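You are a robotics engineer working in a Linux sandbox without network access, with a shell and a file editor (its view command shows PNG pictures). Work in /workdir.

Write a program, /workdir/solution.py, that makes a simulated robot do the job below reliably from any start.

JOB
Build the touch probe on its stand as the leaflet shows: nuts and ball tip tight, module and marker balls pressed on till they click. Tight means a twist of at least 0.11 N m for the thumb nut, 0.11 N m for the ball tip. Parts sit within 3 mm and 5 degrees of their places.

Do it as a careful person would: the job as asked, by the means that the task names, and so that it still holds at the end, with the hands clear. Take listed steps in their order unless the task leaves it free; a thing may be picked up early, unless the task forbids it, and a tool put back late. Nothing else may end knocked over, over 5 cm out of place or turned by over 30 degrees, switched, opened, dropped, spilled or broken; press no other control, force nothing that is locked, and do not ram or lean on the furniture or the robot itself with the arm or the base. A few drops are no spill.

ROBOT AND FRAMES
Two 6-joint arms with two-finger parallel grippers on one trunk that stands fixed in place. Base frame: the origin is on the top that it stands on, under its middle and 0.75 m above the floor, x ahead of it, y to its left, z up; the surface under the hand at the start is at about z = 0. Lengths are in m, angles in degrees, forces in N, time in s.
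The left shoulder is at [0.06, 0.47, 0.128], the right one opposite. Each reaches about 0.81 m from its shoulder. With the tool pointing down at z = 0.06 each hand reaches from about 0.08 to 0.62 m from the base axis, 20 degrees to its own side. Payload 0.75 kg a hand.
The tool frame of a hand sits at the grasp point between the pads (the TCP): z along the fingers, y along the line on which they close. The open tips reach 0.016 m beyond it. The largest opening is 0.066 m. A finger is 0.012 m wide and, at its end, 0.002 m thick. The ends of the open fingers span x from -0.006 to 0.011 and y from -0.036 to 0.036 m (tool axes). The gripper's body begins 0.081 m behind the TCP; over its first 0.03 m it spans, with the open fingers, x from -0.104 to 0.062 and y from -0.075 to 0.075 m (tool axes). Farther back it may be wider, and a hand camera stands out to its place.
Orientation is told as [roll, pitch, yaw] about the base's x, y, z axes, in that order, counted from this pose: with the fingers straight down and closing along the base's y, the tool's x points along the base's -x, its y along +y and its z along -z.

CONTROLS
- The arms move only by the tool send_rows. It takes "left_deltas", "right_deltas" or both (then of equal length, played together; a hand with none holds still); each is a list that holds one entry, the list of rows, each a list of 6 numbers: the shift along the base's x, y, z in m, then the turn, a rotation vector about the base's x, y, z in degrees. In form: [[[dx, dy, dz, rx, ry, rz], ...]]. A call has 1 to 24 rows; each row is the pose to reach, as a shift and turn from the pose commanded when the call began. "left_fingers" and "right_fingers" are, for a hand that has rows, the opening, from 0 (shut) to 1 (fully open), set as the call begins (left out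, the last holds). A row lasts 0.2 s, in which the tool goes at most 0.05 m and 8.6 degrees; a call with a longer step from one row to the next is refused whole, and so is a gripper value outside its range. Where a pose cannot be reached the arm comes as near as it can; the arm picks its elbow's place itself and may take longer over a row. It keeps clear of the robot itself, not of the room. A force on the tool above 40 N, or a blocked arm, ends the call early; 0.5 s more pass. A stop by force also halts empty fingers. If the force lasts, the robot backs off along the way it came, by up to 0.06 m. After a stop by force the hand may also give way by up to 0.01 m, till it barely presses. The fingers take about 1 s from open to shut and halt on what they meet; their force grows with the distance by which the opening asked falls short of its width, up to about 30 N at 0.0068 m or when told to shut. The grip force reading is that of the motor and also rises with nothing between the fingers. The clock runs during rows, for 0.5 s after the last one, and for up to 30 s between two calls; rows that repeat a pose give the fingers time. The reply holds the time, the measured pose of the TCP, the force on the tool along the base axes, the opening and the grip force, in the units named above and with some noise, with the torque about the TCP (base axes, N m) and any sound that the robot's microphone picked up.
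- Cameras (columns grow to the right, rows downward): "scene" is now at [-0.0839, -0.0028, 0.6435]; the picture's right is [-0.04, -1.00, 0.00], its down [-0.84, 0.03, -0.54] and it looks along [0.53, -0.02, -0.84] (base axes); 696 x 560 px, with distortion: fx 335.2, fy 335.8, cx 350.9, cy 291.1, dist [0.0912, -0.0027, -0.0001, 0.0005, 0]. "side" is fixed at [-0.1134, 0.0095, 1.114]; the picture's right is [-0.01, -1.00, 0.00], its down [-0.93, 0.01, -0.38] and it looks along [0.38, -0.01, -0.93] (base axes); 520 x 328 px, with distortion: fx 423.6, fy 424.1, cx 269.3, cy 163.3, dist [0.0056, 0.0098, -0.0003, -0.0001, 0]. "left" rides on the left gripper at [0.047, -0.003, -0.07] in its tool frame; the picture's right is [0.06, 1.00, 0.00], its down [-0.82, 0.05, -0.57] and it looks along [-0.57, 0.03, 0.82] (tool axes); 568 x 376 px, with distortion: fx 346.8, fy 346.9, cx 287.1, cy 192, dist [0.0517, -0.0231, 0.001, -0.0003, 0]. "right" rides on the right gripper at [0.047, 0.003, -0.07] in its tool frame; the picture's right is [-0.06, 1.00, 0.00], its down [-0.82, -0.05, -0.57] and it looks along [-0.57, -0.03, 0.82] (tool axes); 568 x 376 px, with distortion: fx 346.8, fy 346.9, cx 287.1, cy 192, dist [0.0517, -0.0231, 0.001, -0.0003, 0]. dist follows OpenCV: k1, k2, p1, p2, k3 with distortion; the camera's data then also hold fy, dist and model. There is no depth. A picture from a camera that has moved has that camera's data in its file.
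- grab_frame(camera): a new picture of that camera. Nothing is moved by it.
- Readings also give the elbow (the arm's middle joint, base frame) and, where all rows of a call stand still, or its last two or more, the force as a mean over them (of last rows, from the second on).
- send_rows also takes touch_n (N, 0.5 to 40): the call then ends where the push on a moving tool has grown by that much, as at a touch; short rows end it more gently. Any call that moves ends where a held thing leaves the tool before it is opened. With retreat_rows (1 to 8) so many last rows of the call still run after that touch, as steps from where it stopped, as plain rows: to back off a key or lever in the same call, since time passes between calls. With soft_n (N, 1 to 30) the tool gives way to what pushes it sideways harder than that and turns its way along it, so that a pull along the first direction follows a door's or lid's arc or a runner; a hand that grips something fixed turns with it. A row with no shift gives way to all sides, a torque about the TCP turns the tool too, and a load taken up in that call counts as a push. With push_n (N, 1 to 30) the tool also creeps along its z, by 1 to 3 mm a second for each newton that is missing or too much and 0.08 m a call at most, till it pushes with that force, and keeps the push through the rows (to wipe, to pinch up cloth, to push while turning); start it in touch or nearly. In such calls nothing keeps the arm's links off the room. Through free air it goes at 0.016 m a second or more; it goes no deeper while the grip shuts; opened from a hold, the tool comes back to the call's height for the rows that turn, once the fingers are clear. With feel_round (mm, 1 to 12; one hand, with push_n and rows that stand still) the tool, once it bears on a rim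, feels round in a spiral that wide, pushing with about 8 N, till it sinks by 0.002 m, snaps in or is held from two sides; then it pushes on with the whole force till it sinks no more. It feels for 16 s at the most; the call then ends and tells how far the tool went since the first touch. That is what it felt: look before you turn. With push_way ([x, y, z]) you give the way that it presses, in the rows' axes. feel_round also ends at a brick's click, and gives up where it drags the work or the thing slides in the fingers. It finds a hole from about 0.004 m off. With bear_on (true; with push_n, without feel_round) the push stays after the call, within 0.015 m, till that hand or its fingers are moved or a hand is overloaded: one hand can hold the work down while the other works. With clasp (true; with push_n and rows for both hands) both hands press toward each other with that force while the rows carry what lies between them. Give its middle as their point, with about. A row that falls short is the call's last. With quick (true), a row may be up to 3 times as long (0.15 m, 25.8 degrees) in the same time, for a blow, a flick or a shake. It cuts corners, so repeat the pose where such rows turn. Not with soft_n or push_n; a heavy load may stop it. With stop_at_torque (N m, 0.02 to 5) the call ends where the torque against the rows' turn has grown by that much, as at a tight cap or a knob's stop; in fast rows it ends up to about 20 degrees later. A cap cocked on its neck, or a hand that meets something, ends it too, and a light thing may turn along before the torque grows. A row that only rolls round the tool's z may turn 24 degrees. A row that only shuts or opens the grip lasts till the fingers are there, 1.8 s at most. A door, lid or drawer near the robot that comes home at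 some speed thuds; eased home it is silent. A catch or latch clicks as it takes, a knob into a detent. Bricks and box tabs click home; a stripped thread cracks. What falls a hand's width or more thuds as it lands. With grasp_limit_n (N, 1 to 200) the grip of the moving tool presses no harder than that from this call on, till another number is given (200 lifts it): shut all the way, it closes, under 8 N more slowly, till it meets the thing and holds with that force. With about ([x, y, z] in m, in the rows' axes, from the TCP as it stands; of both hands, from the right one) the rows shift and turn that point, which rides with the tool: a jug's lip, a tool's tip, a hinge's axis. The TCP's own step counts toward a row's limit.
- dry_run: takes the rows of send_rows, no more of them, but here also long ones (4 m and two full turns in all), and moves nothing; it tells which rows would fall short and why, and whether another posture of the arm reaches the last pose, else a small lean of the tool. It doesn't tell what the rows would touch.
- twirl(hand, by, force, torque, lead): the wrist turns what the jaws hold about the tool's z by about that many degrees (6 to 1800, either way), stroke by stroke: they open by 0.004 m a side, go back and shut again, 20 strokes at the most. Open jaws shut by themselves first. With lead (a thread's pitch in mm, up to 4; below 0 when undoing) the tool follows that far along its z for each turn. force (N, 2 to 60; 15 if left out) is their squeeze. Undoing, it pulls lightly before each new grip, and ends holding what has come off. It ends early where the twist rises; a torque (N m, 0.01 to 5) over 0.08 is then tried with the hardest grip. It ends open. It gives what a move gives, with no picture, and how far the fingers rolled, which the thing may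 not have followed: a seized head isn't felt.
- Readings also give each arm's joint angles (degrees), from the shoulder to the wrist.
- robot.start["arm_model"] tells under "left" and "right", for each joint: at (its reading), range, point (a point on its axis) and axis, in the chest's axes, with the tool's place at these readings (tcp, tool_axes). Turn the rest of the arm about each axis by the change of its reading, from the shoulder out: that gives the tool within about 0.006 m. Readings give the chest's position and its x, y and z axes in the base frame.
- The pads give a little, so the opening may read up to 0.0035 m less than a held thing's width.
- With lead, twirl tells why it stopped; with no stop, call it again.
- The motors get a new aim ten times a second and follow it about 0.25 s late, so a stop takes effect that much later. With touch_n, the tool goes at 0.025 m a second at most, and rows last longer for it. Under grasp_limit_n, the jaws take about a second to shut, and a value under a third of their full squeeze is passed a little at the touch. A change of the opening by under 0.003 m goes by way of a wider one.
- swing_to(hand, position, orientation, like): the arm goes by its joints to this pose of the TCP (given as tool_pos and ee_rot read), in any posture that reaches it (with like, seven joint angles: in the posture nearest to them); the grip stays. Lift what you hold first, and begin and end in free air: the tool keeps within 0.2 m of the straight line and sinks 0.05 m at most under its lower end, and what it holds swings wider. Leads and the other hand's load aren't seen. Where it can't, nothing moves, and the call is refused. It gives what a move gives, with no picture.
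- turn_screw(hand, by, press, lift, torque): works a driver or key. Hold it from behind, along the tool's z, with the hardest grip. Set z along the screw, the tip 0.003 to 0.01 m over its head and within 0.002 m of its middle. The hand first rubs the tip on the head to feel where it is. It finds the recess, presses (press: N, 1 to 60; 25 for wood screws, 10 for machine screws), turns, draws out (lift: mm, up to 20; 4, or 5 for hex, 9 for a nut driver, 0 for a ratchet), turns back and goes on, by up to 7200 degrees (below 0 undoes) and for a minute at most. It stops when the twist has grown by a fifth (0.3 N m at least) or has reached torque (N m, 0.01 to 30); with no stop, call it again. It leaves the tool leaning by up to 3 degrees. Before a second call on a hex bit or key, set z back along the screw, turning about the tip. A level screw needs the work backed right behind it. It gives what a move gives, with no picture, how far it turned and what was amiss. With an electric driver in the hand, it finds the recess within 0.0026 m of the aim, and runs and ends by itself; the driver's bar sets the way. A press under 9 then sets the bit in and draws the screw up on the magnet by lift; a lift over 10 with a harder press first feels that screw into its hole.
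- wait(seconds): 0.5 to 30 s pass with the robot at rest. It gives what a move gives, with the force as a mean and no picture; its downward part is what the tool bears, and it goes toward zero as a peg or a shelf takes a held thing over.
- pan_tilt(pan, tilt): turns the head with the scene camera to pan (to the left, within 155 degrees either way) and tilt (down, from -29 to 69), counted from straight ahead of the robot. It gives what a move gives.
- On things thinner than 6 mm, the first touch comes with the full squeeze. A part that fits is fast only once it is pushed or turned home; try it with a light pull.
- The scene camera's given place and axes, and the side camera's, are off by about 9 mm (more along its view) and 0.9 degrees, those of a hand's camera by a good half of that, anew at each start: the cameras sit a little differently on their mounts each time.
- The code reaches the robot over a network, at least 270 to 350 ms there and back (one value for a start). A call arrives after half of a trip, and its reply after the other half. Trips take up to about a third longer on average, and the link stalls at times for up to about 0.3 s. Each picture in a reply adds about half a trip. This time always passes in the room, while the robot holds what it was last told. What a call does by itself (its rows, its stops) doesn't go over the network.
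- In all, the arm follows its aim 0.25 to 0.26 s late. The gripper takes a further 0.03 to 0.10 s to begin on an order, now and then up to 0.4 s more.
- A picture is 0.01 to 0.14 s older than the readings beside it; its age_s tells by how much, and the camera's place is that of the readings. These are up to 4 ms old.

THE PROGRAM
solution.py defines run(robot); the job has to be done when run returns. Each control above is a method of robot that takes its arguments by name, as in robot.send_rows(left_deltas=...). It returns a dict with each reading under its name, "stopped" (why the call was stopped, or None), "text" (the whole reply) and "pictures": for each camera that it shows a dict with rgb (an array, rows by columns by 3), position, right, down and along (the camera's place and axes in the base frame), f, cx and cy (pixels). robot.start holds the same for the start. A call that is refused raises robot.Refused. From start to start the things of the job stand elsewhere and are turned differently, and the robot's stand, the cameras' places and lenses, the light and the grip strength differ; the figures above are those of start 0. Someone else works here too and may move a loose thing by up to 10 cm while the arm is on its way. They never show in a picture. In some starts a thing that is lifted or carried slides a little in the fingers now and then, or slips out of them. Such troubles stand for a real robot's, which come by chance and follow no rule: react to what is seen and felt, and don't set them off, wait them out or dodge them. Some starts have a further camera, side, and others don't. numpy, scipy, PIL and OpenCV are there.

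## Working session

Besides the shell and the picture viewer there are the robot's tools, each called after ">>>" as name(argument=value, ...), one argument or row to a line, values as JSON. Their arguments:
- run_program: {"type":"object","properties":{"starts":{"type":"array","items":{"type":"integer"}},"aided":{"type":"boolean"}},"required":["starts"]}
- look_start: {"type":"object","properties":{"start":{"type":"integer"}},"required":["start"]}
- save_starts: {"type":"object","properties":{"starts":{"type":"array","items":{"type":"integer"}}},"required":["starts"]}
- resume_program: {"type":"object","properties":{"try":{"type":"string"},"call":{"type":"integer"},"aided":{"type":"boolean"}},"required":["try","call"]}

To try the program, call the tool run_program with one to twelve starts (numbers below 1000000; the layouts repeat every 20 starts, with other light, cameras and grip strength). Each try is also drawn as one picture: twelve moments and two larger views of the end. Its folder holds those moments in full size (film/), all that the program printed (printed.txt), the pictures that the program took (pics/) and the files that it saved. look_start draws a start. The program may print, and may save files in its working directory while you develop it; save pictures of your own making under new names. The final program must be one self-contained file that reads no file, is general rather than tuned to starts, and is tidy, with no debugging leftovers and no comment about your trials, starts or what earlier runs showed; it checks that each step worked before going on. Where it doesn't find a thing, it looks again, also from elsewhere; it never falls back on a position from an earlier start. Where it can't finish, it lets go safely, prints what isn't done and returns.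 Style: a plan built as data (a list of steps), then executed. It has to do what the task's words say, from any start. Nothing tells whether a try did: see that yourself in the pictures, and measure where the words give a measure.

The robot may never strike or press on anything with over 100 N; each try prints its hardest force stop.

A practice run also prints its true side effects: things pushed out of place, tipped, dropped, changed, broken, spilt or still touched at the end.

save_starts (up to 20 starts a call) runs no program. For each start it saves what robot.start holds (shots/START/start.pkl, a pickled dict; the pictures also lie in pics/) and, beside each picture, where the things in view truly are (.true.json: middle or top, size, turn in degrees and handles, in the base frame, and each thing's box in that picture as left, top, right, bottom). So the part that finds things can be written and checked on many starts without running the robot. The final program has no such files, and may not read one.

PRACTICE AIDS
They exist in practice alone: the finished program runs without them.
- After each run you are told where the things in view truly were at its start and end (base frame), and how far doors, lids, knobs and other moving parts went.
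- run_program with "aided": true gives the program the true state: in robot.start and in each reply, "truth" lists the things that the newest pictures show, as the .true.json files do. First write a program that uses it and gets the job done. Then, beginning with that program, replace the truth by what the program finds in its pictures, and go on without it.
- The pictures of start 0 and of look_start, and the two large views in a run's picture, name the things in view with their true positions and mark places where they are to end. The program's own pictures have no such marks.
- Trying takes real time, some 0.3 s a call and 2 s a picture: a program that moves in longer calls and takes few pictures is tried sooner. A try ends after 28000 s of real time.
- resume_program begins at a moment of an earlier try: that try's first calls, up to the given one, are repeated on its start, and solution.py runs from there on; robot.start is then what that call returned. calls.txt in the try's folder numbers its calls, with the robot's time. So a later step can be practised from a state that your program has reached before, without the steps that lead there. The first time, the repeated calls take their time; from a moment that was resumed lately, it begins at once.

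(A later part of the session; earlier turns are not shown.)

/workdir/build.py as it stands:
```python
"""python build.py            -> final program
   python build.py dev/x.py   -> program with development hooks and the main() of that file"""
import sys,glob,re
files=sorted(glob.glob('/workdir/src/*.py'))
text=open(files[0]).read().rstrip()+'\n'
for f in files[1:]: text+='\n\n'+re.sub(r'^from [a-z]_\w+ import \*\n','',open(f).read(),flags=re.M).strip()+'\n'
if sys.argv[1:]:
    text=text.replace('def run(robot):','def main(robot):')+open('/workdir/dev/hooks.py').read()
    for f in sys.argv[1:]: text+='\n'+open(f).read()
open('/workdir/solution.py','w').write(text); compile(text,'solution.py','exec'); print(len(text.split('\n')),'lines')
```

```bash
cd /workdir; cat src/f_world.py src/g_calibrate.py src/h_survey.py
```

```text
from e_arm import *

# ---------------------------------------------------------------- the workplace

WORK_DEPTH = 195.0  # the free room behind the stand's middle; other things may stand beyond it
MAST = Kind("mast", Shape([Cone(DARK, 58, 0, 25), Cone(DARK, 25, 25, 700)]))
ARM_BASE = Kind("arm base", Shape([Cone(DARK, 108, 0, 15), Cone(DARK, 75, 15, 150)]))


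def view_pose(point, yaw, lean, spot):
    """The tool pose that has a point at a spot of its frame. A lean above zero makes the camera look steeper."""
    return shift(*point) @ spun(2, yaw) @ spun(1, lean) @ DOWN @ shift(*-np.asarray(spot, float))


def in_view(distance, up=0.0):
    """The spot in the tool's frame that the hand camera sees so far off, so many degrees above its middle."""
    return np.array([47, 0, -70]) + distance * np.array([-np.sin((35 - up) * RAD), 0, np.cos((35 - up) * RAD)])


class World:
    """What stands where, and how to move among it."""

    def __init__(self, robot):
        self.robot = robot
        self.arms = [Arm(robot, side) for side in ("left", "right")]
        self.fixtures = [Thing(MAST, np.eye(4))] + [Thing(ARM_BASE, shift(*arm.linkage.shoulder[:2]))
                                                    for arm in self.arms]
        self.stand, self.parts, self.boards = None, [], []
        self.phantoms = []  # things that weren't there on a closer look
        self.busy = set(self.arms)
        self.chance = np.random.default_rng(0)

    @property
    def assembly(self):
        return [part for part in self.parts if part.built_in]

    def whim(self, size):
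        """A random amount, so that a thing tried again isn't tried in just the same way."""
        return self.chance.uniform(-size, size)

    def floor(self, point):
        """The height of the table or board under a point."""
        return BOARD.shape.height * any(board.distance(np.r_[point[:2], 4]) < 0 for board in self.boards)

    def gaps(self, balls, ignore=()):
        """The gap between a set of balls and each thing near them, the table first."""
        gaps = [(balls[:, 2] - balls[:, 3]).min()]
        for thing in self.fixtures + self.boards + self.parts:
            near = balls[norm(balls[:, :3] - thing.middle) - balls[:, 3] < thing.kind.shape.size + 20]
            if len(near) and thing not in ignore:
                gaps.append((thing.distance(near[:, :3]) - near[:, 3]).min())
        return np.array(gaps)

    def overreach(self, balls):
        """How far the balls that are low enough to meet something reach beyond the work area."""
        low = balls[balls[:, 2] - balls[:, 3] < 270]
        if self.stand is None or not len(low):
            return 0.0
        return max((low[:, 0] + low[:, 3]).max() - self.stand.pose[0, 3] - WORK_DEPTH, 0.0)

    def swept(self, arm, way, opening):
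        """The balls of the hand and of its load all along a way."""
        stops = [way[0]] + [q for a, b in zip(way, way[1:])
                            for q in np.linspace(a, b, 2 + int(np.abs(b - a) @ [0.6, 0.6, 0.4, 0.3, 0.3, 0.1]))[1:]]
        balls = [arm.balls(q, opening) for q in stops]
        if arm.load:
            corners = moved(arm.grip, arm.load.kind.shape.corners[::3])
            balls += [np.c_[moved(arm.tool(q), corners), np.zeros(len(corners))] for q in stops]
        return np.concatenate(balls)

    def travel(self, arm, pose, opening=None):
        """Takes the tool to a pose by the lowest way that is clear, after parking the other arm."""
        for other in self.busy - {arm}:
            self.park(other)
        self.busy = {arm}
        return self.fly(arm, pose, opening)

    def park(self, arm):
        x, y, _ = arm.linkage.shoulder
        self.fly(arm, shift(x + 190, y, 260) @ DOWN)
        self.busy = self.busy - {arm}

    def fly(self, arm, pose, opening=None):
        ends = [arm.q, arm.nearest(pose)]
        widest, ignore = max(arm.opening, opening or 0), [arm.load]
        at_ends = np.concatenate([self.swept(arm, [q], widest) for q in ends])
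        wanted = min(18, self.gaps(at_ends, ignore).min() - 2)
        heights = [arm.linkage.frames(q)[1][2, 3] for q in ends]
        for height in [0, *np.arange(min(heights) + 40, 480, 40), 480]:
            rise, fall = ([arm.nearest(shift(z=z) @ arm.tool(q))
                           for z in np.linspace(0, max(height - start, 0), 4)[1:] if z > 0]
                          for q, start in zip(ends, heights))
            way = [*rise, *fall[::-1], ends[1]]
            balls = self.swept(arm, [arm.q] + way, widest)
            if self.gaps(balls, ignore).min() >= wanted and self.overreach(balls) <= self.overreach(at_ends) + 8:
                break
        return arm.move(way, opening)

    def viewpoint(self, arm, point, spot, yaw, lean, opening=WIDEST):
        """The clear and reachable view of a point that is nearest to the wished yaw and lean, or None."""
        options = sorted(itertools.product(range(-180, 180, 20), range(-50, 31, 10)),
                         key=lambda option: abs(option[0]) + 2.5 * abs(option[1] - lean))
        for turned, leaned in options:
            pose = view_pose(point, yaw + turned, leaned, spot)
            q = arm.solve(pose)
            if spare_range(q) > 4:
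                balls = arm.balls(q, opening)
                if self.gaps(balls).min() > 14 and self.overreach(balls) <= self.overreach(np.r_[point, 10][None]):
                    return pose
        return None
from f_world import *

# ---------------------------------------------------------------- calibration
# The arms' readings are off by some degrees, so each arm learns its errors from views of the stand.

LIKELY_ERRORS = np.repeat([2.0, 2.0, 4.0, 0.6, 1.5, 0.3], 3)
STAND_VIEWS = (  # distance, yaw from the arm's own direction, lean
    (330, 0, 0), (250, 0, 20), (230, 60, 0), (210, 130, 10), (230, 0, -20), (200, -60, 0), (230, -130, 10), (190, 0, 10))
FINGER_EDGES = np.array([[[6.7, 0.19, 15.9], [-0.2, -0.11, 14.9]], [[8.6, 2.31, 12.9], [14.67, 16.0, -17.65]],
                         [[-2.2, -0.02, 13.2], [-14.8, 3.52, -21.2]]])


def find_stand(world):
    """Finds the stand with the head camera, which is turned elsewhere if it doesn't show it."""
    for head in (None, (0, 55), (25, 50), (-25, 50)):
        if head:
            world.robot.pan_tilt(pan=head[0], tilt=head[1])
        picture = Picture(world.robot.grab_frame(camera="scene")["pictures"]["scene"])
        guesses = itertools.product((200, 330, 460), (-195, -65, 65, 195), range(-40, 50, 10))
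        best = matches(STAND, [shift(x, y) @ spun(2, yaw) for x, y, yaw in guesses], [picture], 70)[0]
        best = matches(STAND, [best.pose], [picture], 15)[0]
        if best.score > 0.4:
            world.stand = Thing(STAND, best.pose, built_in=True)
            world.parts.append(world.stand)
            return True
    return False


def sight_stand(picture, stand, slack):
    """The stand's pose as a picture has it, searched within the slack, and the share of its edges that fits."""
    along, rolls = picture.pose[:3, 2], np.linspace(-1, 1, 7) * slack / 8
    poses = [about(stand.middle, np.r_[depth * along, roll * along]) @ stand.pose
             for roll in rolls for depth in (-slack / 4, 0, slack / 4)]
    fits = []
    for guess in matches(STAND, poses, [picture], slack)[:3]:
        for reach in (8, 4):
            motion, _, share = picture.fit([guess], doubts(15, 5), reach=reach)
            guess.pose = motion @ guess.pose
        fits.append(guess.pose)
    turned = [Thing(STAND, pose @ spun(2, yaw)) for pose in fits for yaw in range(0, 360, 90)]
    fits = [(picture.fit([thing], doubts(5, 2), reach=2.5), thing) for thing in turned]
    (motion, _, share), thing = max(fits, key=lambda fit: fit[0][2])
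    return motion @ thing.pose, share


def sight_fingers(arm, pictures):
    """The camera's mount as the fingers' edges tell it, from the mean of some pictures."""
    mean = copy(pictures[0])
    mean.smooth, mean.pose = np.mean([picture.smooth for picture in pictures], 0), arm.mount
    mean.clear = np.ones_like(mean.clear)
    edges = [line_points(*((edge + arm.opening / 2 * Y) * [1, side, 1])) for edge in FINGER_EDGES for side in (-1, 1)]
    fingers = Thing(Kind("fingers", Shape([Ball(DARK, 0.1, 0)], edges)), np.eye(4))
    motion, _, share = mean.fit([fingers], doubts(3, 0.15), reach=14, pivot=mean.eye)
    return inv(motion) @ arm.mount if share > 0.6 else None


def adjust(world, sightings, mounts):
    """Sets the arms' errors and the stand's pose so that they agree with all that was seen."""
    first = world.stand.pose

    def misses(values):
        world.stand.pose = shift(*values[:2]) @ first @ spun(2, values[2])
        for arm, errors in zip(world.arms, values[3:].reshape(2, -1)):
            arm.set_errors(errors * LIKELY_ERRORS)
        lifted = shift(z=50)
        seen = [step_between(world.stand.pose @ lifted, arm.tool(q) @ arm.mount @ pose @ lifted)
                for arm, q, pose in sightings]
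        seen += [step_between(inv(mount), inv(arm.mount)) * [3, 3, 3, 1, 1, 1] for arm, mount in mounts.items()]
        return np.r_[(np.array(seen) / np.repeat([0.3, 0.12], 3)).ravel(), values[3:]]

    rough = least_squares(misses, np.zeros(39), max_nfev=8).x
    return misses(least_squares(misses, rough, loss="soft_l1", f_scale=1.5, max_nfev=12).x)


def calibrate(world):
    """Learns each arm's errors; tells whether both arms saw the stand well enough."""
    sightings, mounts = [], {}
    for arm in world.arms:
        pictures, count = [], 0
        for distance, yaw, lean in STAND_VIEWS:
            target = world.stand.pose[:3, 3] + 30 * Z
            yaw += bearing(target - arm.linkage.shoulder)
            pose = world.viewpoint(arm, target, in_view(distance if count else 330, 3), yaw, lean)
            if pose is None:
                continue
            world.travel(arm, pose, WIDEST)
            pictures.append(arm.look())
            seen, share = sight_stand(pictures[-1], world.stand, (70, 30, 30, 16)[min(count, 3)])
            quarter = 90 * round(rotvec(inv(world.stand.pose) @ seen)[2] / 90)
            if not sightings:
                world.stand.pose, quarter = world.stand.pose @ spun(2, quarter), 0
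            if share > 0.5 and not quarter:
                count += 1
                sightings.append((arm, arm.q, inv(pictures[-1].pose) @ seen))
                adjust(world, sightings, mounts)
        mount = sight_fingers(arm, pictures)
        if mount is not None:
            mounts[arm] = mount
        if count < 4:
            return False
    adjust(world, sightings, mounts)
    return True
from g_calibrate import *

# ---------------------------------------------------------------- finding the parts

SURVEY = (  # where the left hand looks (x, y) and with which yaw; the right hand mirrors it
    (210, 50, -80), (480, 50, -50), (350, 150, -80), (500, 260, -60), (220, 260, -100), (350, 380, -80),
    (220, 480, -100), (360, 560, -80), (500, 480, -50), (500, 550, 50), (360, 480, 80), (220, 550, 90),
    (220, 320, 90), (360, 260, 70), (510, 350, 30), (490, 120, -10), (210, 90, 20))
TABLE = np.stack(np.meshgrid(np.arange(640.0, 64, -1), np.arange(680.0, -680, -1), [0.0], indexing="ij"), -1)[:, :, 0]
SIGNAL_COLOURS = {MODULE: GREEN, STEM: RED, BUSH: TEAL, NUT: BRASS}
LIKELY, SURE = 0.3, 0.5  # scores of a match that is worth a closer look, and of one that leaves no doubt


def table_map(pictures, images, height, steepness):
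    """Lays images, one for each picture, on the table; the greater the steepness, the more steep views count."""
    total, weight = 0, np.zeros(TABLE.shape[:2], np.float32)
    coarse = cv2.resize(TABLE, None, fx=0.125, fy=0.125, interpolation=cv2.INTER_AREA) + height * Z
    for picture, image in zip(pictures, images):
        share = ((picture.eye[2] - height) / norm(coarse - picture.eye)) ** steepness
        pixels, share = (cv2.resize(layer.astype(np.float32), weight.shape[::-1])
                         for layer in (picture.pixels(coarse), share))
        share *= cv2.remap(picture.clear, pixels, None, cv2.INTER_NEAREST)
        laid = cv2.remap(image, pixels, None, cv2.INTER_LINEAR, borderMode=cv2.BORDER_REPLICATE)
        total, weight = total + np.atleast_3d(laid) * share[..., None], weight + share
    return total / (weight[..., None] + 1e-30), weight > 1e-9


def overview(pictures):
    """A picture of the table as from far above, put together from the given ones."""
    image, seen = table_map(pictures, [picture.smooth for picture in pictures], 8, 20)
    picture = Picture(dict(rgb=image.clip(0, 255), f=10000, cx=0, cy=0), frame(TABLE[0, 0] + 10008 * Z, -Z, -Y))
    picture.smooth, picture.clear = image, cv2.erode(seen.astype(np.uint8), np.ones((5, 5), np.uint8))
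    return picture


def oddness(picture):
    """How much each pixel differs from its surroundings."""
    small = cv2.resize(picture.smooth.clip(0, 255).astype(np.uint8), None, fx=0.25, fy=0.25)
    usual = cv2.resize(cv2.medianBlur(small, 13), picture.clear.shape[::-1])
    return np.minimum(np.abs(picture.smooth - usual).max(2), 60) / 60


def peaks(response, least, count):
    """The places on the table where a response is greatest."""
    response = cv2.GaussianBlur(response.astype(np.float32), (0, 0), 4)
    rows, columns = np.nonzero((response >= cv2.dilate(response, np.ones((15, 15), np.uint8))) & (response > least))
    return TABLE[rows, columns][np.argsort(-response[rows, columns])[:count]]


def resting_poses(world, kind, point, tilts=None, step=20):
    """Poses in which a kind of thing may rest, with its middle over a point."""
    poses = []
    for lean in tilts or kind.rests:
        if lean % 180:
            turns = [spun(2, yaw) @ spun(1, lean) @ spun(2, spin)
                     for yaw in range(0, 180 if kind.reversible and lean == 90 else 360, step)
                     for spin in range(0, kind.period or 1, 90 if kind.period == 180 else 20)]
        else:
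            turns = [spun(2, yaw) @ spun(1, lean)
                     for yaw in np.arange(0, kind.period or 1, min(15, 300 / kind.shape.radius))]
        for rotation in turns:
            thing = Thing(kind, rotation)
            poses.append(shift(*(point - thing.middle)[:2], world.floor(point) - thing.bottom) @ rotation)
    return poses


def best_views(world, pictures, point, size, count=3):
    """The pictures that show a place best: near, whole, and from different sides."""
    around = point + size * np.r_[heading(np.arange(0, 360, 60)), [Z]] + 12 * Z
    shown = {picture: picture.shows(around, [world.stand]).mean() for picture in pictures}
    chosen = []
    for _ in range(count):
        def merit(picture):
            apart = min([angle_between(picture.eye - point, other.eye - point) for other in chosen] + [35])
            return shown[picture] ** 3 * (apart + 8) * (min(angle_between(picture.eye - point, Z), 30) + 25) \
                * picture.scale(point) ** 1.5
        left = [picture for picture in pictures if picture not in chosen and shown[picture] > 0.6]
        chosen += sorted(left, key=merit)[-1:]
    return chosen


def overlaps(thing, others):
    core = moved(thing.pose, 0.5 * (thing.kind.shape.corners[::4] + thing.kind.shape.middle))
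    return any(other.distance(core + (other.middle - thing.middle).clip(-12, 12) * Z).min() < 0 for other in others)


def large_things(world, above, kind):
    """The best match for a large, flat kind of thing in each stretch of the table."""
    return [matches(kind, resting_poses(world, kind, np.array([340, y, 0]), [0])[::1 + 5 * (kind in (RING, PLATE))],
                    [above], 270 - 0.75 * kind.shape.radius)[0] for y in range(-440, 441, 220)]


def find_boards(world, pictures, above):
    for board in sorted(large_things(world, above, BOARD), key=lambda board: -board.score):
        if board.score > 0.42 and not overlaps(board, world.boards):
            board.pose = above.fit([board], np.diag([9, 9, 1e-4, 1e-4, 1e-4, 4]))[0] @ board.pose
            turns = [board.pose @ spun(2, yaw) for yaw in range(0, 360, 90)]
            near = best_views(world, pictures, board.middle, 90, 4) or [above]
            world.fixtures.append(max((matches(kind, turns, near, 3, play=0.8)[0] for kind in PEGS),
                                      key=lambda pegs: pegs.score))
            world.boards.append(board)


def find_parts(world, pictures, above):
    """Adds to the world those parts that it lacks and the pictures show."""
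    def lacking(kind):
        return KIT[kind] - sum(part.kind is kind for part in world.parts)

    def places(kind):
        if kind.shape.radius > 30:
            return [thing.middle * [1, 1, 0] for thing in large_things(world, above, kind)]
        if kind in SIGNAL_COLOURS:
            layer = above.layers[SIGNAL_COLOURS[kind] + 2].astype(np.float32)
            points = peaks(layer - cv2.morphologyEx(layer, cv2.MORPH_OPEN, np.ones((41, 41))), 30, 16)
        else:
            points = peaks(odd, 0.15, 200)
        return [point for point in points
                if min(thing.distance(point + 10 * Z) for thing in world.parts + world.fixtures) > 3]

    def recognise(kind, point, tilts):
        views = best_views(world, pictures, point, 0.8 * kind.shape.radius, 4)
        if len(views) < 2:
            return []
        return matches(kind, resting_poses(world, kind, point, tilts), views, min(0.8 * kind.shape.size, 20),
                       (-8, -4, 0, 4, 8), [world.stand], play=0.8)[:1]

    odd, spare = table_map(pictures, [oddness(picture) for picture in pictures], 13, 2)[0], []
    for tilts, least in (([0], SURE), (None, LIKELY)):
        for kinds in ((RING, PLATE, STAR), SIGNAL_COLOURS, (TIP, CELL, MARKER)):
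            found = [thing for kind in kinds if lacking(kind)
                     for point in places(kind) for thing in recognise(kind, point, tilts)]
            for thing, phantom in itertools.product(found, world.phantoms):
                if thing.kind is phantom.kind and norm(thing.middle - phantom.middle) < 20:
                    thing.score *= 0.8
            for thing in sorted(found, key=lambda thing: -thing.score):
                if thing.score > least and not overlaps(thing, world.parts + spare):
                    (world.parts if lacking(thing.kind) else spare).append(thing)


def survey(world):
    """Looks over the whole table with both hands and finds the loose parts anew."""
    pictures = []
    for arm in sorted(world.arms, key=lambda arm: arm not in world.busy):
        side = np.sign(arm.linkage.shoulder[1])
        for x, y, yaw in SURVEY:
            pose = world.viewpoint(arm, np.array([x, side * y, 0]), in_view(300, 3), side * yaw + world.whim(25), 10)
            if pose is not None:
                world.travel(arm, pose, WIDEST)
                pictures.append(arm.look())
    above = overview(pictures)
    if not world.boards:
        find_boards(world, pictures, above)
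    world.parts = [part for part in world.parts if part.built_in]
    find_parts(world, pictures, above)
```

```bash
cd /workdir; cat src/i_inspect.py src/j_grasp.py src/k_place.py src/l_plan.py
```

```text
from h_survey import *

# ---------------------------------------------------------------- looking closely


def leaning_poses(world, kind, point):
    """Poses in which a kind of thing may lean on a board's edge, with its middle over a point."""
    poses = []
    for board, side in itertools.product(world.boards, (X, Y, -X, -Y)):
        outward = board.pose[:3, :3] @ side
        beyond = (point - board.middle) @ outward - BOARD.shape.corners[:, 0].max()
        if abs(beyond) < kind.shape.radius + 4 and board.distance(point) < kind.shape.radius + 6:
            poses += [about(point + 6 * Z, np.r_[0, 0, 3 - world.floor(point) * 0.7, lean * np.cross(Z, outward)]) @ pose
                      for lean in ((8,) if kind.shape.radius > 30 else (14, 26, 38))
                      for pose in resting_poses(world, kind, point, [0])]
    return poses


def track(thing, picture, doubt, others, reach):
    """Fits a thing's pose to one more picture; returns the doubt left and the share of its edges that fits."""
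    others = [other for other in others if other is not thing]
    thing.pose = matches(thing.kind, [thing.pose], [picture], reach, others=others)[0].pose
    doubt = doubt + doubts(1.5, 0.1)
    motion, doubt, share = picture.fit([thing], doubt, others, reach=4 + thing.kind.shape.size / 15)
    thing.pose = motion @ thing.pose
    thing.score = picture.scores(thing, np.zeros((1, 3)), others)[0]
    return doubt, share


def judge(world, part, pictures):
    """The likeliest pose of a part in some close pictures."""
    kind, point = part.kind, part.middle * [1, 1, 0]
    others = [other for other in world.parts if other is not part and norm(other.middle - part.middle) < 150]
    leaning = leaning_poses(world, kind, point)
    families = [(resting_poses(world, kind, point, [lean], 12), 8 if lean else 3 if leaning else 0.4, 1 if lean else 1.15)
                for lean in kind.rests] + [(leaning, 8, 1.05)] * bool(leaning)
    verdicts = []
    for poses, lean_doubt, favour in families:
        for guess in matches(kind, poses, pictures, 9, (-8, -4, 0, 4, 8), others, play=0.6)[:3]:
            doubt, scores = doubts(1.5, lean_doubt, 8), []
            for picture in 2 * pictures:
                doubt, share = track(guess, picture, doubt, others, 2.5)
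                scores.append(guess.score)
            guess.score = np.mean(scores[len(pictures):])
            verdicts.append((favour * guess.score, guess))
    return max(verdicts, key=lambda verdict: verdict[0])[1]


def inspect(world, arm, part, yaw):
    """Looks closely at a loose part from two sides and notes its pose; forgets it if it isn't there."""
    pictures = []
    for turned in (70, 0, -70, 140):
        spot = in_view(135 + 2 * part.kind.shape.size, 3)
        pose = world.viewpoint(arm, part.middle, spot, yaw + turned + world.whim(10), 0)
        if pose is not None and len(pictures) < 2 and all(
                angle_between(moved(pose, arm.mount[:3, 3]) - part.middle, picture.eye - part.middle) > 20
                for picture in pictures):
            world.travel(arm, pose, WIDEST)
            pictures.append(arm.look())
    verdict = judge(world, part, pictures) if pictures else part
    if verdict.score < LIKELY + 0.05:
        world.parts.remove(part)
        world.phantoms.append(part)
        return False
    part.pose, part.score = verdict.pose, verdict.score
    return True


def look_around(world, arm, point):
    """Looks for missing parts round a point."""
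    pictures = []
    for turned in (100, 35, -35, -100):
        yaw = bearing(point - arm.linkage.shoulder) + turned + world.whim(15)
        pose = world.viewpoint(arm, point * [1, 1, 0], in_view(320, 3), yaw, 10)
        if pose is not None:
            world.travel(arm, pose, WIDEST)
            pictures.append(arm.look())
    if pictures:
        find_parts(world, pictures, overview(pictures))
from i_inspect import *

# ---------------------------------------------------------------- picking up

PAD = np.array([2.5, 0, 12])  # the spot between the fingertips that takes hold
HOVER = 40.0
Grasp = namedtuple("Grasp", "cost arm grip opening goal", defaults=[None] * 4)


def awkwardness(world, arm, pose, opening, part, lift=HOVER):
    """How ill a tool pose suits the arm and the things round it."""
    q, raised = arm.solve(pose), arm.solve(shift(z=lift) @ pose)
    spare = min(spare_range(q), spare_range(raised))
    if spare < 0:
        return np.inf
    balls = arm.balls(q, opening)
    if (balls[:, 2] - balls[:, 3]).min() < -2:
        return np.inf
    gaps = world.gaps(balls, [part])
    return (3 * np.exp(-spare / 10) + np.sum(3 * np.exp(-gaps.clip(-8) / 1.5) + 0.5 * np.exp(-gaps.clip(0) / 8))
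            + world.overreach(balls) / 8 + norm(pose[:3, 3] - arm.linkage.shoulder) / 300 + abs(q[5]) / 400)


def symmetries(kind):
    """The turns after which a kind of part looks the same."""
    spins = [spun(2, angle) for angle in range(0, 360, kind.period or 15)]
    flip = about(kind.shape.middle, np.r_[0, 0, 0, 180 * Y])
    return spins + [flip @ spin for spin in spins] * kind.reversible


def grips(kind, leans, pad=PAD):
    """Poses of a part in the tool's frame, with their costs."""
    return [(abs(lean) / 15, inv(view_pose(hold[:3], hold[3] + side, lean, pad)))
            for lean in sorted(leans, key=abs) for hold in kind.holds for side in (-90, 90)[:1 + (kind.period == 120)]]


def best_put(world, arm, part, grip, goals, lift):
    """The cost of the easiest way to put a part at one of the goals, and its pose then."""
    return min(((cost + awkwardness(world, arm, goal @ turned @ inv(grip), part.kind.width + 6, part, lift), goal @ turned)
                for cost, goal in goals for turned in symmetries(part.kind)), key=lambda put: put[0])


def plan_grasp(world, arms, part, choices, goals, lift):
    """The best way to take a part to one of the goals with one of the grips to choose from."""
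    kind, best = part.kind, Grasp(np.inf)
    if not kind.period:
        part.pose = frame(part.pose[:3, 3], part.pose[:3, 2], Z if 3 < tilt(part.pose) < 177 else X)
    takes = [min((Grasp(cost + tight + awkwardness(world, arm, part.pose @ turned @ inv(grip), kind.width + room, part),
                        arm, grip @ inv(turned), kind.width + room)
                  for turned in symmetries(kind) for room, tight in ((14, 0), (7, 1.5))), key=lambda take: take.cost)
             for arm in arms for cost, grip in choices]
    for take in sorted(takes, key=lambda take: take.cost):
        if take.cost + 1.5 < best.cost:
            cost, goal = best_put(world, take.arm, part, take.grip, goals, lift)
            if take.cost + cost < best.cost:
                best = take._replace(cost=take.cost + cost, goal=goal)
    return best


def holding(arm):
    return arm.load is not None and -5 < arm.opening - arm.load.kind.width < 3.5


def pick_up(world, part, grasp):
    """Takes a part and lifts it; tells whether the hand has it."""
    arm = grasp.arm
    pose = part.pose @ inv(grasp.grip)
    world.travel(arm, pose @ shift(z=-HOVER - 18), max(grasp.opening, 44))
    arm.steer(pose @ shift(z=-HOVER), leading=True)
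    seen = Thing(part.kind, part.pose)
    _, share = track(seen, arm.look(), doubts(1, 0.5, 1), [other for other in world.parts if other is not part], 5)
    if share < 0.45 or seen.score < LIKELY - 0.1:
        return False
    part.pose = seen.pose
    pose = part.pose @ inv(grasp.grip)
    arm.steer(pose @ shift(z=-22), grasp.opening)
    arm.close_in(pose, PAD, pose[:3, 2])
    if norm(moved(pose, PAD) - moved(arm.pose, PAD)) < 3.5:
        arm.set_fingers(0)
        arm.load, arm.grip = part, inv(arm.pose) @ part.pose
        arm.grip[1, 3] = grasp.grip[1, 3]
    if holding(arm):
        arm.back_off(35 * Z)
    if holding(arm):
        return True
    let_go(arm, grasp.opening)
    return False


def let_go(arm, opening):
    """Opens the hand and draws it back."""
    arm.load = None
    arm.set_fingers(opening)
    arm.back_off(-HOVER * arm.pose[:3, 2])
from j_grasp import *

# ---------------------------------------------------------------- putting in place

CLEARANCE = 22.0  # the height over its entry from which a part is lined up


def load_pose(arm):
    arm.load.pose = arm.pose @ arm.grip
    return arm.load.pose


def sight_load(arm, picture):
    """Measures how the part sits in the hand; returns the share of its edges that fits."""
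    axes = np.kron(np.eye(2), arm.pose[:3, :3])
    pad = moved(arm.pose, PAD)
    fits = []
    for lean, slide in itertools.product((0, -10, 10), (0, -3, 3)):
        guess = Thing(arm.load.kind, about(pad, axes @ [slide, 0, slide / 2, 0, lean, 0]) @ load_pose(arm))
        doubt = axes @ np.diag(np.square([1.2, 0.4, 1.2, 0.5, 4 if lean else 1, 1])) @ axes.T
        motion, _, share = picture.fit([guess], doubt, reach=8, pivot=pad)
        fits.append((share - 0.06 * bool(lean) - 0.02 * bool(slide), motion @ guess.pose))
    share, pose = max(fits, key=lambda fit: fit[0])
    if share > 0.4:
        arm.grip = inv(arm.pose) @ pose
    return share


def sight_assembly(world, arm, picture, others, slack=1.0):
    """Shifts and turns the stand, with all that is on it, to where the picture has it."""
    pivot = np.r_[moved(arm.pose, PAD)[:2], world.assembly[-1].middle[2]]
    motion, _, share = picture.fit(world.assembly, doubts(slack, 0.1, 0.3 * slack), others, 5 * slack, pivot)
    if share > 0.45:
        level = about(pivot, np.r_[moved(motion, pivot) - pivot, rotvec(motion) * Z])
        for part in world.assembly:
            part.pose = level @ part.pose
    return share


def height_over(arm, goal):
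    return moved(load_pose(arm), arm.load.kind.shape.middle)[2] - moved(goal, arm.load.kind.shape.middle)[2]


def sink(arm, goal, height, steering):
    """Lowers the held part till it is at a height over its goal, or bears on something."""
    for _ in range(14):
        above = height_over(arm, goal)
        if above < height or arm.push > TOUCH or not holding(arm):
            break
        stride = max(0.6 * (above - height) - 1, 2.5)
        arm.steer(shift(z=above - stride) @ goal @ inv(arm.grip) if steering else shift(z=-stride) @ arm.pose, pace=5)
    return height_over(arm, goal)


def insert(world, arm, seat, entry):
    """Lowers the held part into its seat on the stand; tells whether it went in."""
    world.travel(arm, shift(z=entry + CLEARANCE + 16) @ world.stand.pose @ seat @ inv(arm.grip))
    if not holding(arm):
        return False
    arm.steer(shift(z=entry + CLEARANCE) @ world.stand.pose @ seat @ inv(arm.grip), leading=True)
    picture = arm.look()
    sight_load(arm, picture)
    load_pose(arm)
    sight_assembly(world, arm, picture, [arm.load])
    goal = world.stand.pose @ seat
    foot = moved(arm.grip, arm.load.kind.shape.height * Z * (tilt(goal) > 90))
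    for attempt in range(7):
        aim = shift(*(0.8 * heading(137.5 * attempt) * max(attempt - 1, 0) ** 0.5)) @ goal
        arm.close_in(aim @ inv(arm.grip), foot, -Z, entry + 2.5, 0.5)
        if sink(arm, aim, entry - 4.5, True) < entry - 2.5:
            sink(arm, aim, -3, False)
            return True
        if STATE.get('stop'): raise SystemError
        arm.back_off(12 * Z)
        arm.steer(shift(z=entry + 5) @ aim @ inv(arm.grip), leading=True)
    return False
from k_place import *

# ---------------------------------------------------------------- the plan

Step = namedtuple("Step", "kind seat entry fastening", defaults=[None])
PLAN = [Step(MODULE, shift(z=30), 6, "click"),
        Step(RING, shift(z=36), 48),
        *[Step(CELL, shift(*pocket[:2], 43), 5) for pocket in POCKETS],
        Step(PLATE, shift(z=57), 27),
        *[Step(BUSH, shift(*stud[:2], 64), 20) for stud in STUDS],
        *[Step(NUT, shift(*stud[:2], 74), 10, "thread") for stud in STUDS],
        Step(STEM, shift(z=75), 63),
        Step(STAR, shift(z=130) @ spun(2, 60), 8),
        Step(TIP, shift(z=138), 12, "thread"),
        *[Step(MARKER, spun(2, 60) @ shift(*pin[:2], 138), 6, "click") for pin in PINS]]
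JOINT_STIFFNESS = np.array([43, 265, 227, 78, 37, 10.4])


def press(arm, spot, force):
    rates = np.array([moved(arm.tool(arm.q + 0.01 * joint), spot)[2] - moved(arm.pose, spot)[2] for joint in np.eye(6)])
    give = -force * rates / 0.01 / RAD / 1000 / JOINT_STIFFNESS / RAD
    arm.send([arm.aim + share * give for share in np.linspace(0, 1, 5)[1:]])


def build_in(world, step):
    goals, lift = [(0, world.stand.pose @ step.seat)], step.entry + CLEARANCE + 10
    loose = [part for part in world.parts if part.kind is step.kind and not part.built_in]
    if not loose:
        survey(world)
        return False
    part = max(loose, key=lambda part: part.score)
    choices = grips(part.kind, [0], PAD * Z) if step.fastening == "thread" else grips(part.kind, range(-20, 21, 10))
    grasp = plan_grasp(world, world.arms, part, choices, goals, lift)
    arm = grasp.arm
    if not inspect(world, arm, part, bearing(-(part.pose @ inv(grasp.grip))[:3, 0])):
        look_around(world, arm, part.middle)
        return False
    grasp = plan_grasp(world, [arm], part, choices, goals, lift)
    if not pick_up(world, part, grasp):
        return False
    seat = inv(world.stand.pose) @ grasp.goal
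    STATE['stop'] = step.fastening == "thread"
    done = insert(world, arm, seat, step.entry)
    if not holding(arm):
        arm.load = None
        world.parts.remove(part)
        look_around(world, arm, arm.pose[:3, 3])
        return False
    if STATE['stop']: raise SystemError
    if step.fastening == "click":
        for count in range(1, 7):
            press(arm, PAD, 5)
            if "click" in str(arm.reply.get("heard")):
                break
        press(arm, PAD, -5 * count)
    let_go(arm, part.kind.width + 6)
    part.pose, part.built_in = world.stand.pose @ seat, True
    world.parts.append(world.parts.pop(world.parts.index(part)))
    sight_assembly(world, arm, arm.look(), [])
    return True


def run(robot):
    world = World(robot)
    for arm in world.arms:
        world.park(arm)
    if find_stand(world) and calibrate(world):
        carry_out(world, PLAN)


def carry_out(world, plan):
    for step in plan:
        if not any(build_in(world, step) for _ in range(5)):
            print("not done:", step.kind.name)
            return
```

```bash
cd /workdir; for f in hooks.py resume.py n.sh calls.py show.py ed.py v_load.py t_detect.py m_none.py lag.py; do echo "#### $f"; cat dev/$f; done; ls runs | tail -30
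```

```text
#### hooks.py


# ---- development hooks
import pickle,time,traceback,sys
np.set_printoptions(precision=2,suppress=True,linewidth=200)
LOG=[]; STATE={}
def note(*a):
    LOG.append(dict(what='note',n=STATE.get('n'),text=' '.join(str(x) for x in a)))
def brief(p): return np.r_[p[:3,3],tilt(p),bearing(p[:3,0])].round(1)
def snap(w): return dict(parts=[(t.kind.name,t.pose.copy(),t.score,t.built_in) for t in w.parts],boards=[(t.kind.name,t.pose.copy()) for t in w.boards],extra=[(t.kind.name,t.pose.copy()) for t in w.fixtures[3:]],
    arms=[dict(offsets=a.offsets,mount=a.mount,given_mount=a.given_mount,footing=a.footing,aim=a.aim,q=a.q,opening=a.opening,casts=a.casts,linkage=dict(a.linkage.__dict__)) for a in w.arms],busy=[a.side for a in w.busy],loads=[(w.parts.index(a.load),a.grip) if a.load in w.parts else None for a in w.arms])
class Spy:
    def __init__(s,robot): s.robot=robot; s.start=robot.start; s.Refused=robot.Refused; STATE['n']=0
    def __getattr__(s,name):
        def call(**k):
            t=time.time(); r=getattr(s.robot,name)(**k); STATE['n']+=1
            if r.get('truth'): STATE['truth']=r['truth']
            LOG.append(dict(what='call',n=STATE['n'],name=name,k=k,dt=time.time()-t,at=time.time(),r={a:b for a,b in r.items() if a!='pictures'},by=[f.name for f in traceback.extract_stack()[-8:-1]]))
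            return r
        return call
_look=Arm.look
def look(s):
    p=_look(s); p.n=STATE['n']
    LOG.append(dict(what='look',n=p.n,side=s.side,png=cv2.imencode('.png',p.rgb)[1],pose=p.pose.copy(),q=p.q,opening=s.opening,tool=s.pose,focal=p.focal,centre=p.centre,lens=p.lens,by=traceback.extract_stack()[-2].name))
    return p
Arm.look=look
def spy_on(name,show):
    f=globals()[name]
    def g(*a,**k):
        r=f(*a,**k); note(name,show(r,*a,**k)); return r
    globals()[name]=g
spy_on('sight_stand',lambda r,p,s,sl:(brief(r[0]),round(r[1],2)))
spy_on('adjust',lambda r,w,s,m:(brief(w.stand.pose),r[:-36].reshape(-1,6).std(0),np.abs(r[-36:]).max().round(1)))
spy_on('sight_fingers',lambda r,a,p:None if r is None else step_between(a.mount,r))
def run(robot):
    t0=time.time(); spy=Spy(robot)
    try: main(spy)
    except SystemError: print('halt')
    except Exception: traceback.print_exc(limit=-3,file=sys.stdout)
    finally:
        start={k:v for k,v in STATE.get('start',robot.start).items() if k!='pictures'}
        pickle.dump(dict(log=LOG,start=start,world=snap(STATE['world']) if 'world' in STATE else None),open('data.pkl','wb'))
        open('notes.txt','w').write(''.join(f"{l['n']} {l['text']}\n" for l in LOG if l['what']=='note'))
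        print('real',round(time.time()-t0),'calls',round(sum(l['dt'] for l in LOG if l['what']=='call')))
_init=World.__init__
def init(s,robot): _init(s,robot); STATE['world']=s
World.__init__=init
def short(k): return k.name.split()[-1]
def true_of(part):
    c=[t for t in STATE.get('truth') or [] if t['name']==part.kind.name]
    if not c: return None
    t=min(c,key=lambda t:norm(1000*np.array(t['centre'])-part.middle)); return (1000*np.array(t['centre'])).round(1),t.get('tilt'),t.get('yaw')
def force(a): return np.array(a.reply[a.side+'_ft_force'])
spy_on('judge',lambda r,w,p,P:f"{short(r.kind)} {r.middle} tilt {tilt(r.pose):.0f} score {r.score:.2f} views {len(P)} true {true_of(r)}")
spy_on('plan_grasp',lambda r,w,p,*a:f"{short(p.kind)} cost {r.cost:.1f}"+(f" {r.arm.side} open {r.opening} lean {180-tilt(r.grip):.0f}" if r.arm else ''))
spy_on('pick_up',lambda r,w,p,g:f"{r} opening {g.arm.opening:.1f} "+(f"grip-plan {step_between(g.grip,g.arm.grip)}" if r else ''))
_sl=sight_load
def sight_load(a,p):
    g=a.grip.copy(); r=_sl(a,p); note('sight_load',round(r,2),step_between(g,a.grip))
    LOG.append(dict(what='load',n=p.n,kind=a.load.kind.name,before=g,after=a.grip.copy())); return r
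_sa=sight_assembly
def sight_assembly(w,a,p,*x):
    g=w.stand.pose; r=_sa(w,a,p,*x); note('sight_assembly',round(r,2),step_between(g,w.stand.pose)[[0,1,2,5]],'stand',brief(w.stand.pose))
    LOG.append(dict(what='assembly',n=p.n,motion=np.eye(4),things=[(t.kind.name,t.pose.copy()) for t in w.assembly])); return r
spy_on('sink',lambda r,a,g,h,s:f"to {h:.1f} at {r:.1f} miss {(g[:3,3]-a.load.pose[:3,3])[:2]} askew {rotvec(g@inv(a.load.pose)).round(1)} F {force(a)}")
spy_on('insert',lambda r,*a:r)
_bi=build_in
def build_in(w,step):
    i=[k for k,s in enumerate(PLAN) if s is step][0]
    LOG.append(dict(what='step',n=STATE['n'],i=i,world=snap(w))); note('==== step',i,step.kind.name)
    return _bi(w,step)
def restore(robot,s,start):
    r=type('R',(),{})(); r.start=start; w=World(r); w.robot=robot
    kinds={k.name:k for k in list(globals().values())+list(PEGS) if isinstance(k,Kind)}
    for a,x in zip(w.arms,s['arms']):
        a.robot=robot
        for k in ('offsets','mount','given_mount','footing','aim','q','opening','casts'): setattr(a,k,x[k])
    w.parts=[Thing(kinds[n],p,sc,b) for n,p,sc,b in s['parts']]; w.stand=w.parts[0]
    w.boards=[Thing(kinds[n],p) for n,p in s['boards']]; w.fixtures+=[Thing(kinds[n],p) for n,p in s['extra']]
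    w.busy={a for a in w.arms if a.side in s['busy']}
    for a,x in zip(w.arms,s['loads']):
        if x: a.load,a.grip=w.parts[x[0]],x[1]
    return w
#### resume.py
"""python dev/resume.py RUN N|end [dev/m_x.py] : builds a solution that goes on from that step's snapshot"""
import sys,pickle,base64,zlib,subprocess,numpy as np
d=pickle.load(open(f'/workdir/runs/{sys.argv[1]}/data.pkl','rb'))
steps=[l for l in d['log'] if l['what']=='step']
if sys.argv[2]=='end': s=dict(world=d['world'],i=steps[-1]['i'],n=max(l['n'] or 0 for l in d['log']))
else: s=[l for l in steps if l['n']<=int(sys.argv[2])][-1]
start=dict(d['start0'] if 'start0' in d else d['start'])
start['pictures']={k:dict(v,rgb=np.zeros((4,4,3),np.uint8)) for k,v in pickle.load(open('/workdir/shots/0/start.pkl','rb'))['pictures'].items()}
blob=base64.b64encode(zlib.compress(pickle.dumps((s,start)))).decode()
open('/workdir/tmp/m_resume.py','w').write(f'''
import base64,zlib
def go_on(w,i): carry_out(w,PLAN[i:])
def main(robot):
    s,start=pickle.loads(zlib.decompress(base64.b64decode("{blob}")))
    STATE['n']=s['n']; STATE['start']=start
    go_on(restore(robot,s['world'],start),s['i'])
''')
subprocess.run(['python','/workdir/build.py','/workdir/tmp/m_resume.py',*sys.argv[3:]]); print('resume at call',s['n'],'step',s['i'])
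#### n.sh
grep -v -e adjust -e sight_stand -e sight_fingers /workdir/runs/$1/notes.txt | sed 's/array//g; s/  */ /g' | cut -c1-${2:-130}
#### calls.py
import sys; sys.path.insert(0,'/workdir/dev')
from show import *
d=load(sys.argv[1]); a,b=int(sys.argv[2]),int(sys.argv[3]); last={}
for l in d['log']:
    if l['what']=='call' and l['name']!='grab_frame':
        r,k=l['r'],l['k']; s=k.get('hand') or ('left' if 'left_deltas' in k else 'right'); p=1000*np.array(r[s+'_tool_pos'])
        if a<=l['n']<=b:
            rows=np.array(k[s+'_deltas'][0]) if s+'_deltas' in k else np.zeros((1,6))
            ex={x.replace(s+'_',''):(round(y,2) if isinstance(y,float) else y) for x,y in k.items() if 'deltas' not in x and x!='hand'}
            odd={x:y for x,y in r.items() if not x.startswith(('left','right','chest','head')) and x not in('t','text','truth') and y}
            print(l['n'],f"{r['t']:.1f}",'<'.join([x for x in l['by'] if x not in('g','send')][:-3:-1]),len(rows),(rows[-1,:3]*1000).round(1),'got',(p-last.get(s,p)).round(1),f"z{p[2]:.1f} o{1000*r[s+'_opening']:.1f} g{r[s+'_gripper_force']:.0f}",'F',r[s+'_ft_force'],*(['M',r[s+'_moment']] if len(sys.argv)>4 else []),ex or '',odd or '')
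        last[s]=p
#### show.py
import sys,pickle,json,time,glob,os; sys.path.insert(0,'/workdir/src'); sys.path.insert(0,'/workdir/dev')
os.environ['OMP_NUM_THREADS']=os.environ['OPENBLAS_NUM_THREADS']='1'
exec("from "+sorted(glob.glob("/workdir/src/*.py"))[-1].split("/")[-1][:-3]+" import *")
from util import gam,tile
np.set_printoptions(precision=2,suppress=True,linewidth=220)
def draw(pic,things,zoom=1,crop=None,g=0.8,others=(),label=True,at=None,text=None):
    im=cv2.resize(gam(pic.rgb[:,:,::-1],g),None,fx=zoom,fy=zoom,interpolation=cv2.INTER_CUBIC)
    for t in things:
        tr=pic.trace(t,others)
        for u,w in zip(tr.pixels,tr.weights): cv2.circle(im,tuple(int(v) for v in np.round(((u+0.5)*zoom-0.5)*16)),9 if zoom>1 else 2,(255,0,255) if w>.45 else (255,255,0),-1,cv2.LINE_AA,4)
        if label and not crop and len(tr.pixels): cv2.putText(im,f'{t.kind.name.split()[-1]} {t.score:.2f}',tuple(int(v) for v in tr.pixels.max(0)*zoom),0,0.38,(0,0,255),1,cv2.LINE_AA)
    if crop:
        c=pic.pixels(things[0].middle if at is None else at)*zoom
        im=cv2.getRectSubPix(im,(crop,crop),(float(np.clip(round(c[0]),0,im.shape[1]-1))+.5,float(np.clip(round(c[1]),0,im.shape[0]-1))+.5))
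    if text: cv2.putText(im,text,(3,12),0,0.42,(0,255,255),1,cv2.LINE_AA)
    return im
def save(ims,n,name='a'): cv2.imwrite(f'/workdir/tmp/{name}.png',tile(ims,n))
KINDS={k.name:k for k in list(globals().values()) if isinstance(k,Kind)}
class FakeRobot: pass
def load(run):
    d=pickle.load(open(glob.glob(f'/workdir/runs/{run}')[-1]+'/data.pkl','rb'))
    r=FakeRobot(); r.start=dict(d['start']); r.start['pictures']=pickle.load(open('/workdir/shots/0/start.pkl','rb'))['pictures']
    w=World(r)
    for a,s in zip(w.arms,d['world']['arms']):
        for k in ('offsets','mount','given_mount','footing'): setattr(a,k,s[k])
    w.parts=[Thing(KINDS[n],p,s,b) for n,p,s,b in d['world']['parts']]; w.stand=(w.parts+[None])[0]
    d['w']=w; d['looks']=[l for l in d['log'] if l['what']=='look']
    return d
def picture(d,l,recal=True):
    a=[a for a in d['w'].arms if a.side==l['side']][0]
    p=Picture(dict(rgb=cv2.imdecode(l['png'],1),f=l['focal'][0],fy=l['focal'][1],cx=l['centre'][0],cy=l['centre'][1],dist=l['lens']),a.tool(l['q'])@a.mount if recal else l['pose'])
    p.tool=a.tool(l['q']) if recal else l['tool']
    p.cover_fingers(p.tool,l['opening']); p.arm=a; p.q=l['q']; p.n=l['n']; p.opening=l['opening']
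    if not a.casts:
        a.casts=[None]; a.casts=[picture(d,m).cast for m in d['looks'] if m['side']==l['side'] and m['n']<140][:15]
    if a.casts and a.casts[0] is not None: p.cast=np.median(a.casts,0)
    return p
#### ed.py
def sub(f,*pairs):
    f='/workdir/src/'+f if '/' not in f else f; s=open(f).read()
    for a,b in zip(pairs[::2],pairs[1::2]):
        if isinstance(a,tuple):
            assert s.count(a[0])==1,(s.count(a[0]),a[0]); i=s.index(a[0]); j=s.index(a[1],i+1) if a[1] else len(s); s=s[:i]+b+s[j:]
        else:
            assert s.count(a)==1,(s.count(a),a); s=s.replace(a,b)
    open(f,'w').write(s)
#### v_load.py
import sys; sys.path.insert(0,'/workdir/dev')
from show import *
# usage: run:n,n,n ...   draws pictures with in-hand and assembly fits
ims=[]
for arg in sys.argv[1:]:
    run,ns=arg.split(':'); d=load(run)
    for n in map(int,ns.split(',')):
        l=[l for l in d['looks'] if l['n']<=n][-1]; p=picture(d,l,False); T=[]
        for e in d['log']:
            if e['n']==l['n'] and e['what']=='load': T.append(Thing(KINDS[e['kind']],p.tool@e['after']))
            if e['n']==l['n'] and e['what']=='assembly': T+=[Thing(KINDS[k],inv(e['motion'])@q) for k,q in e['things']]
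            if e['n']==l['n'] and e['what']=='thing': T.append(Thing(KINDS[e['kind']],e['pose']))
        ims.append(draw(p,T,1,others=T,label=False,text=f'{run} {l["n"]}',g=0.7))
save(ims,min(len(ims),3) if len(ims)!=4 else 2)
#### t_detect.py
import sys,warnings; sys.path.insert(0,'/workdir/dev')
from show import *
import h_survey
ims=[]
_m=h_survey.matches
for run in sys.argv[1:]:
    ALL=[]
    def m(*a,**k):
        r=_m(*a,**k)
        if 'play' in k and r[0].kind in KIT: ALL.append(r[0])
        return r
    h_survey.matches=m
    d=load(run); w=d['w']; w.parts=w.parts[:1]; P=[picture(d,l) for l in d['looks'] if l['by'] in('main','survey')][:34]
    t0=time.time(); above=overview(P); t1=time.time(); find_boards(w,P,above); t2=time.time(); find_parts(w,P,above)
    print(run,'times',round(t1-t0),round(t2-t1),round(time.time()-t2),'n',len(w.parts)-1,[(t.kind.name[-1],round(float(t.score),2),round(bearing(t.pose[:3,0]))) for t in w.boards+w.fixtures[3:]])
    E=np.median([min([p.middle-np.array(t['centre'])*1000 for p in w.parts],key=norm) for t in d['start']['truth']],0)*[1,1,0]
    for t in d['start']['truth']:
        c=np.array(t['centre'])*1000+E; g=min([p for p in w.parts if p.kind.name==t['name']] or [w.stand],key=lambda p:norm(p.middle-c))
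        tl=tilt(g.pose); e=g.middle-c; dt=min(abs(tl-t['tilt']),abs(180-tl-t['tilt']) if g.kind.reversible else 999)
        if norm(e)>(6 if g.kind is not STAR else 18) or dt>12: print('   off',t['name'],c,e,round(tl),t['tilt'],round(float(g.score),2))
    print('   low',{k.name.split()[-1][:4]:round(min([float(p.score) for p in w.parts if p.kind is k] or [0]),2) for k in KIT})
    F=[t for t in ALL if t not in w.parts and not overlaps(t,w.parts)]
    print('   false',[(t.kind.name.split()[-1],round(float(t.score),2),t.middle[:2].astype(int).tolist()) for t in sorted(F,key=lambda t:-t.score)[:4]])
    ims.append(draw(above,w.parts+w.boards+w.fixtures[3:],g=1)[20:560])
    cv2.imwrite(f'/workdir/tmp/det_{run}.png',ims[-1])
#### m_none.py

#### lag.py
import sys; sys.path.insert(0,'/workdir/dev')
from show import *
def lags(run):
    d=load(run); A={a.side:a for a in d['w'].arms}; cmd={s:a.linkage.tool(a.q) for s,a in A.items()}; out=[]
    for l in d['log']:
        if l['what']=='call' and l['name'] in('send_rows','wait'):
            r,k=l['r'],l['k']
            for s,a in A.items():
                q0=a.q; c0=a.linkage.solve(cmd[s]); a.read(r); act=s+'_deltas' in k
                if act:
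                    cmd[s]=stepped(cmd[s],np.array(k[s+'_deltas'][0][-1])/ROW_UNITS)
                    if r['stopped']: cmd[s]=a.linkage.tool(a.q)
                c=a.linkage.solve(cmd[s])
                out.append(dict(n=l['n'],t=r['t'],side=s,act=act,rows=len(k[s+'_deltas'][0]) if act else 0,dc=c-c0,dq=a.q-q0,e=c-a.q,q=a.q,x=step_between(a.linkage.tool(a.q),cmd[s]),F=np.array(r[s+'_ft_force']),M=np.array(r[s+'_moment'])))
    return out
if __name__=='__main__':
    for o in lags(sys.argv[1]):
        if o['side']==sys.argv[2] and int(sys.argv[3])<=o['n']<=int(sys.argv[4]): print(o['n'],f"{o['t']:.1f}",o['rows'],'dc',o['dc'][[0,1,2,4]],'dq',o['dq'][[0,1,2,4]],'e',o['e'],'x',o['x'][:3].round(1))
005_start0
005_start1
005_start2
005_start3
006_start0
006_start5
007_start0
007_start2
008_start0
009_start0
009_start1
009_start2
010_start22
010_start24
010_start25
010_start27
010_start30
010_start32
010_start35
010_start36
011_start20
011_start23
011_start26
011_start29
012_start0
012_start1
013_start20
013_start23
013_start34
013_start38
```

View /workdir/start0/pics/000_scene.png

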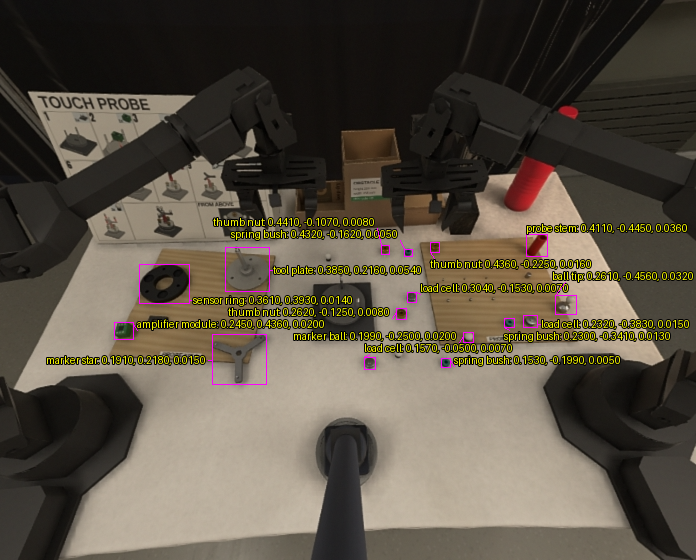

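```bash
cd /workdir; sed -i "s/spy_on('plan_grasp',lambda r,w,p,\*a/spy_on('plan_grasp',lambda r,w,arms,p,*a/" dev/hooks.py; grep -n "plan_grasp" dev/hooks.py | cut -c1-100; python build.py dev/m_none.py
```

```text
55:spy_on('plan_grasp',lambda r,w,arms,p,*a:f"{short(p.kind)} cost {r.cost:.1f}"+(f" {r.arm.side} op
1540 lines
```

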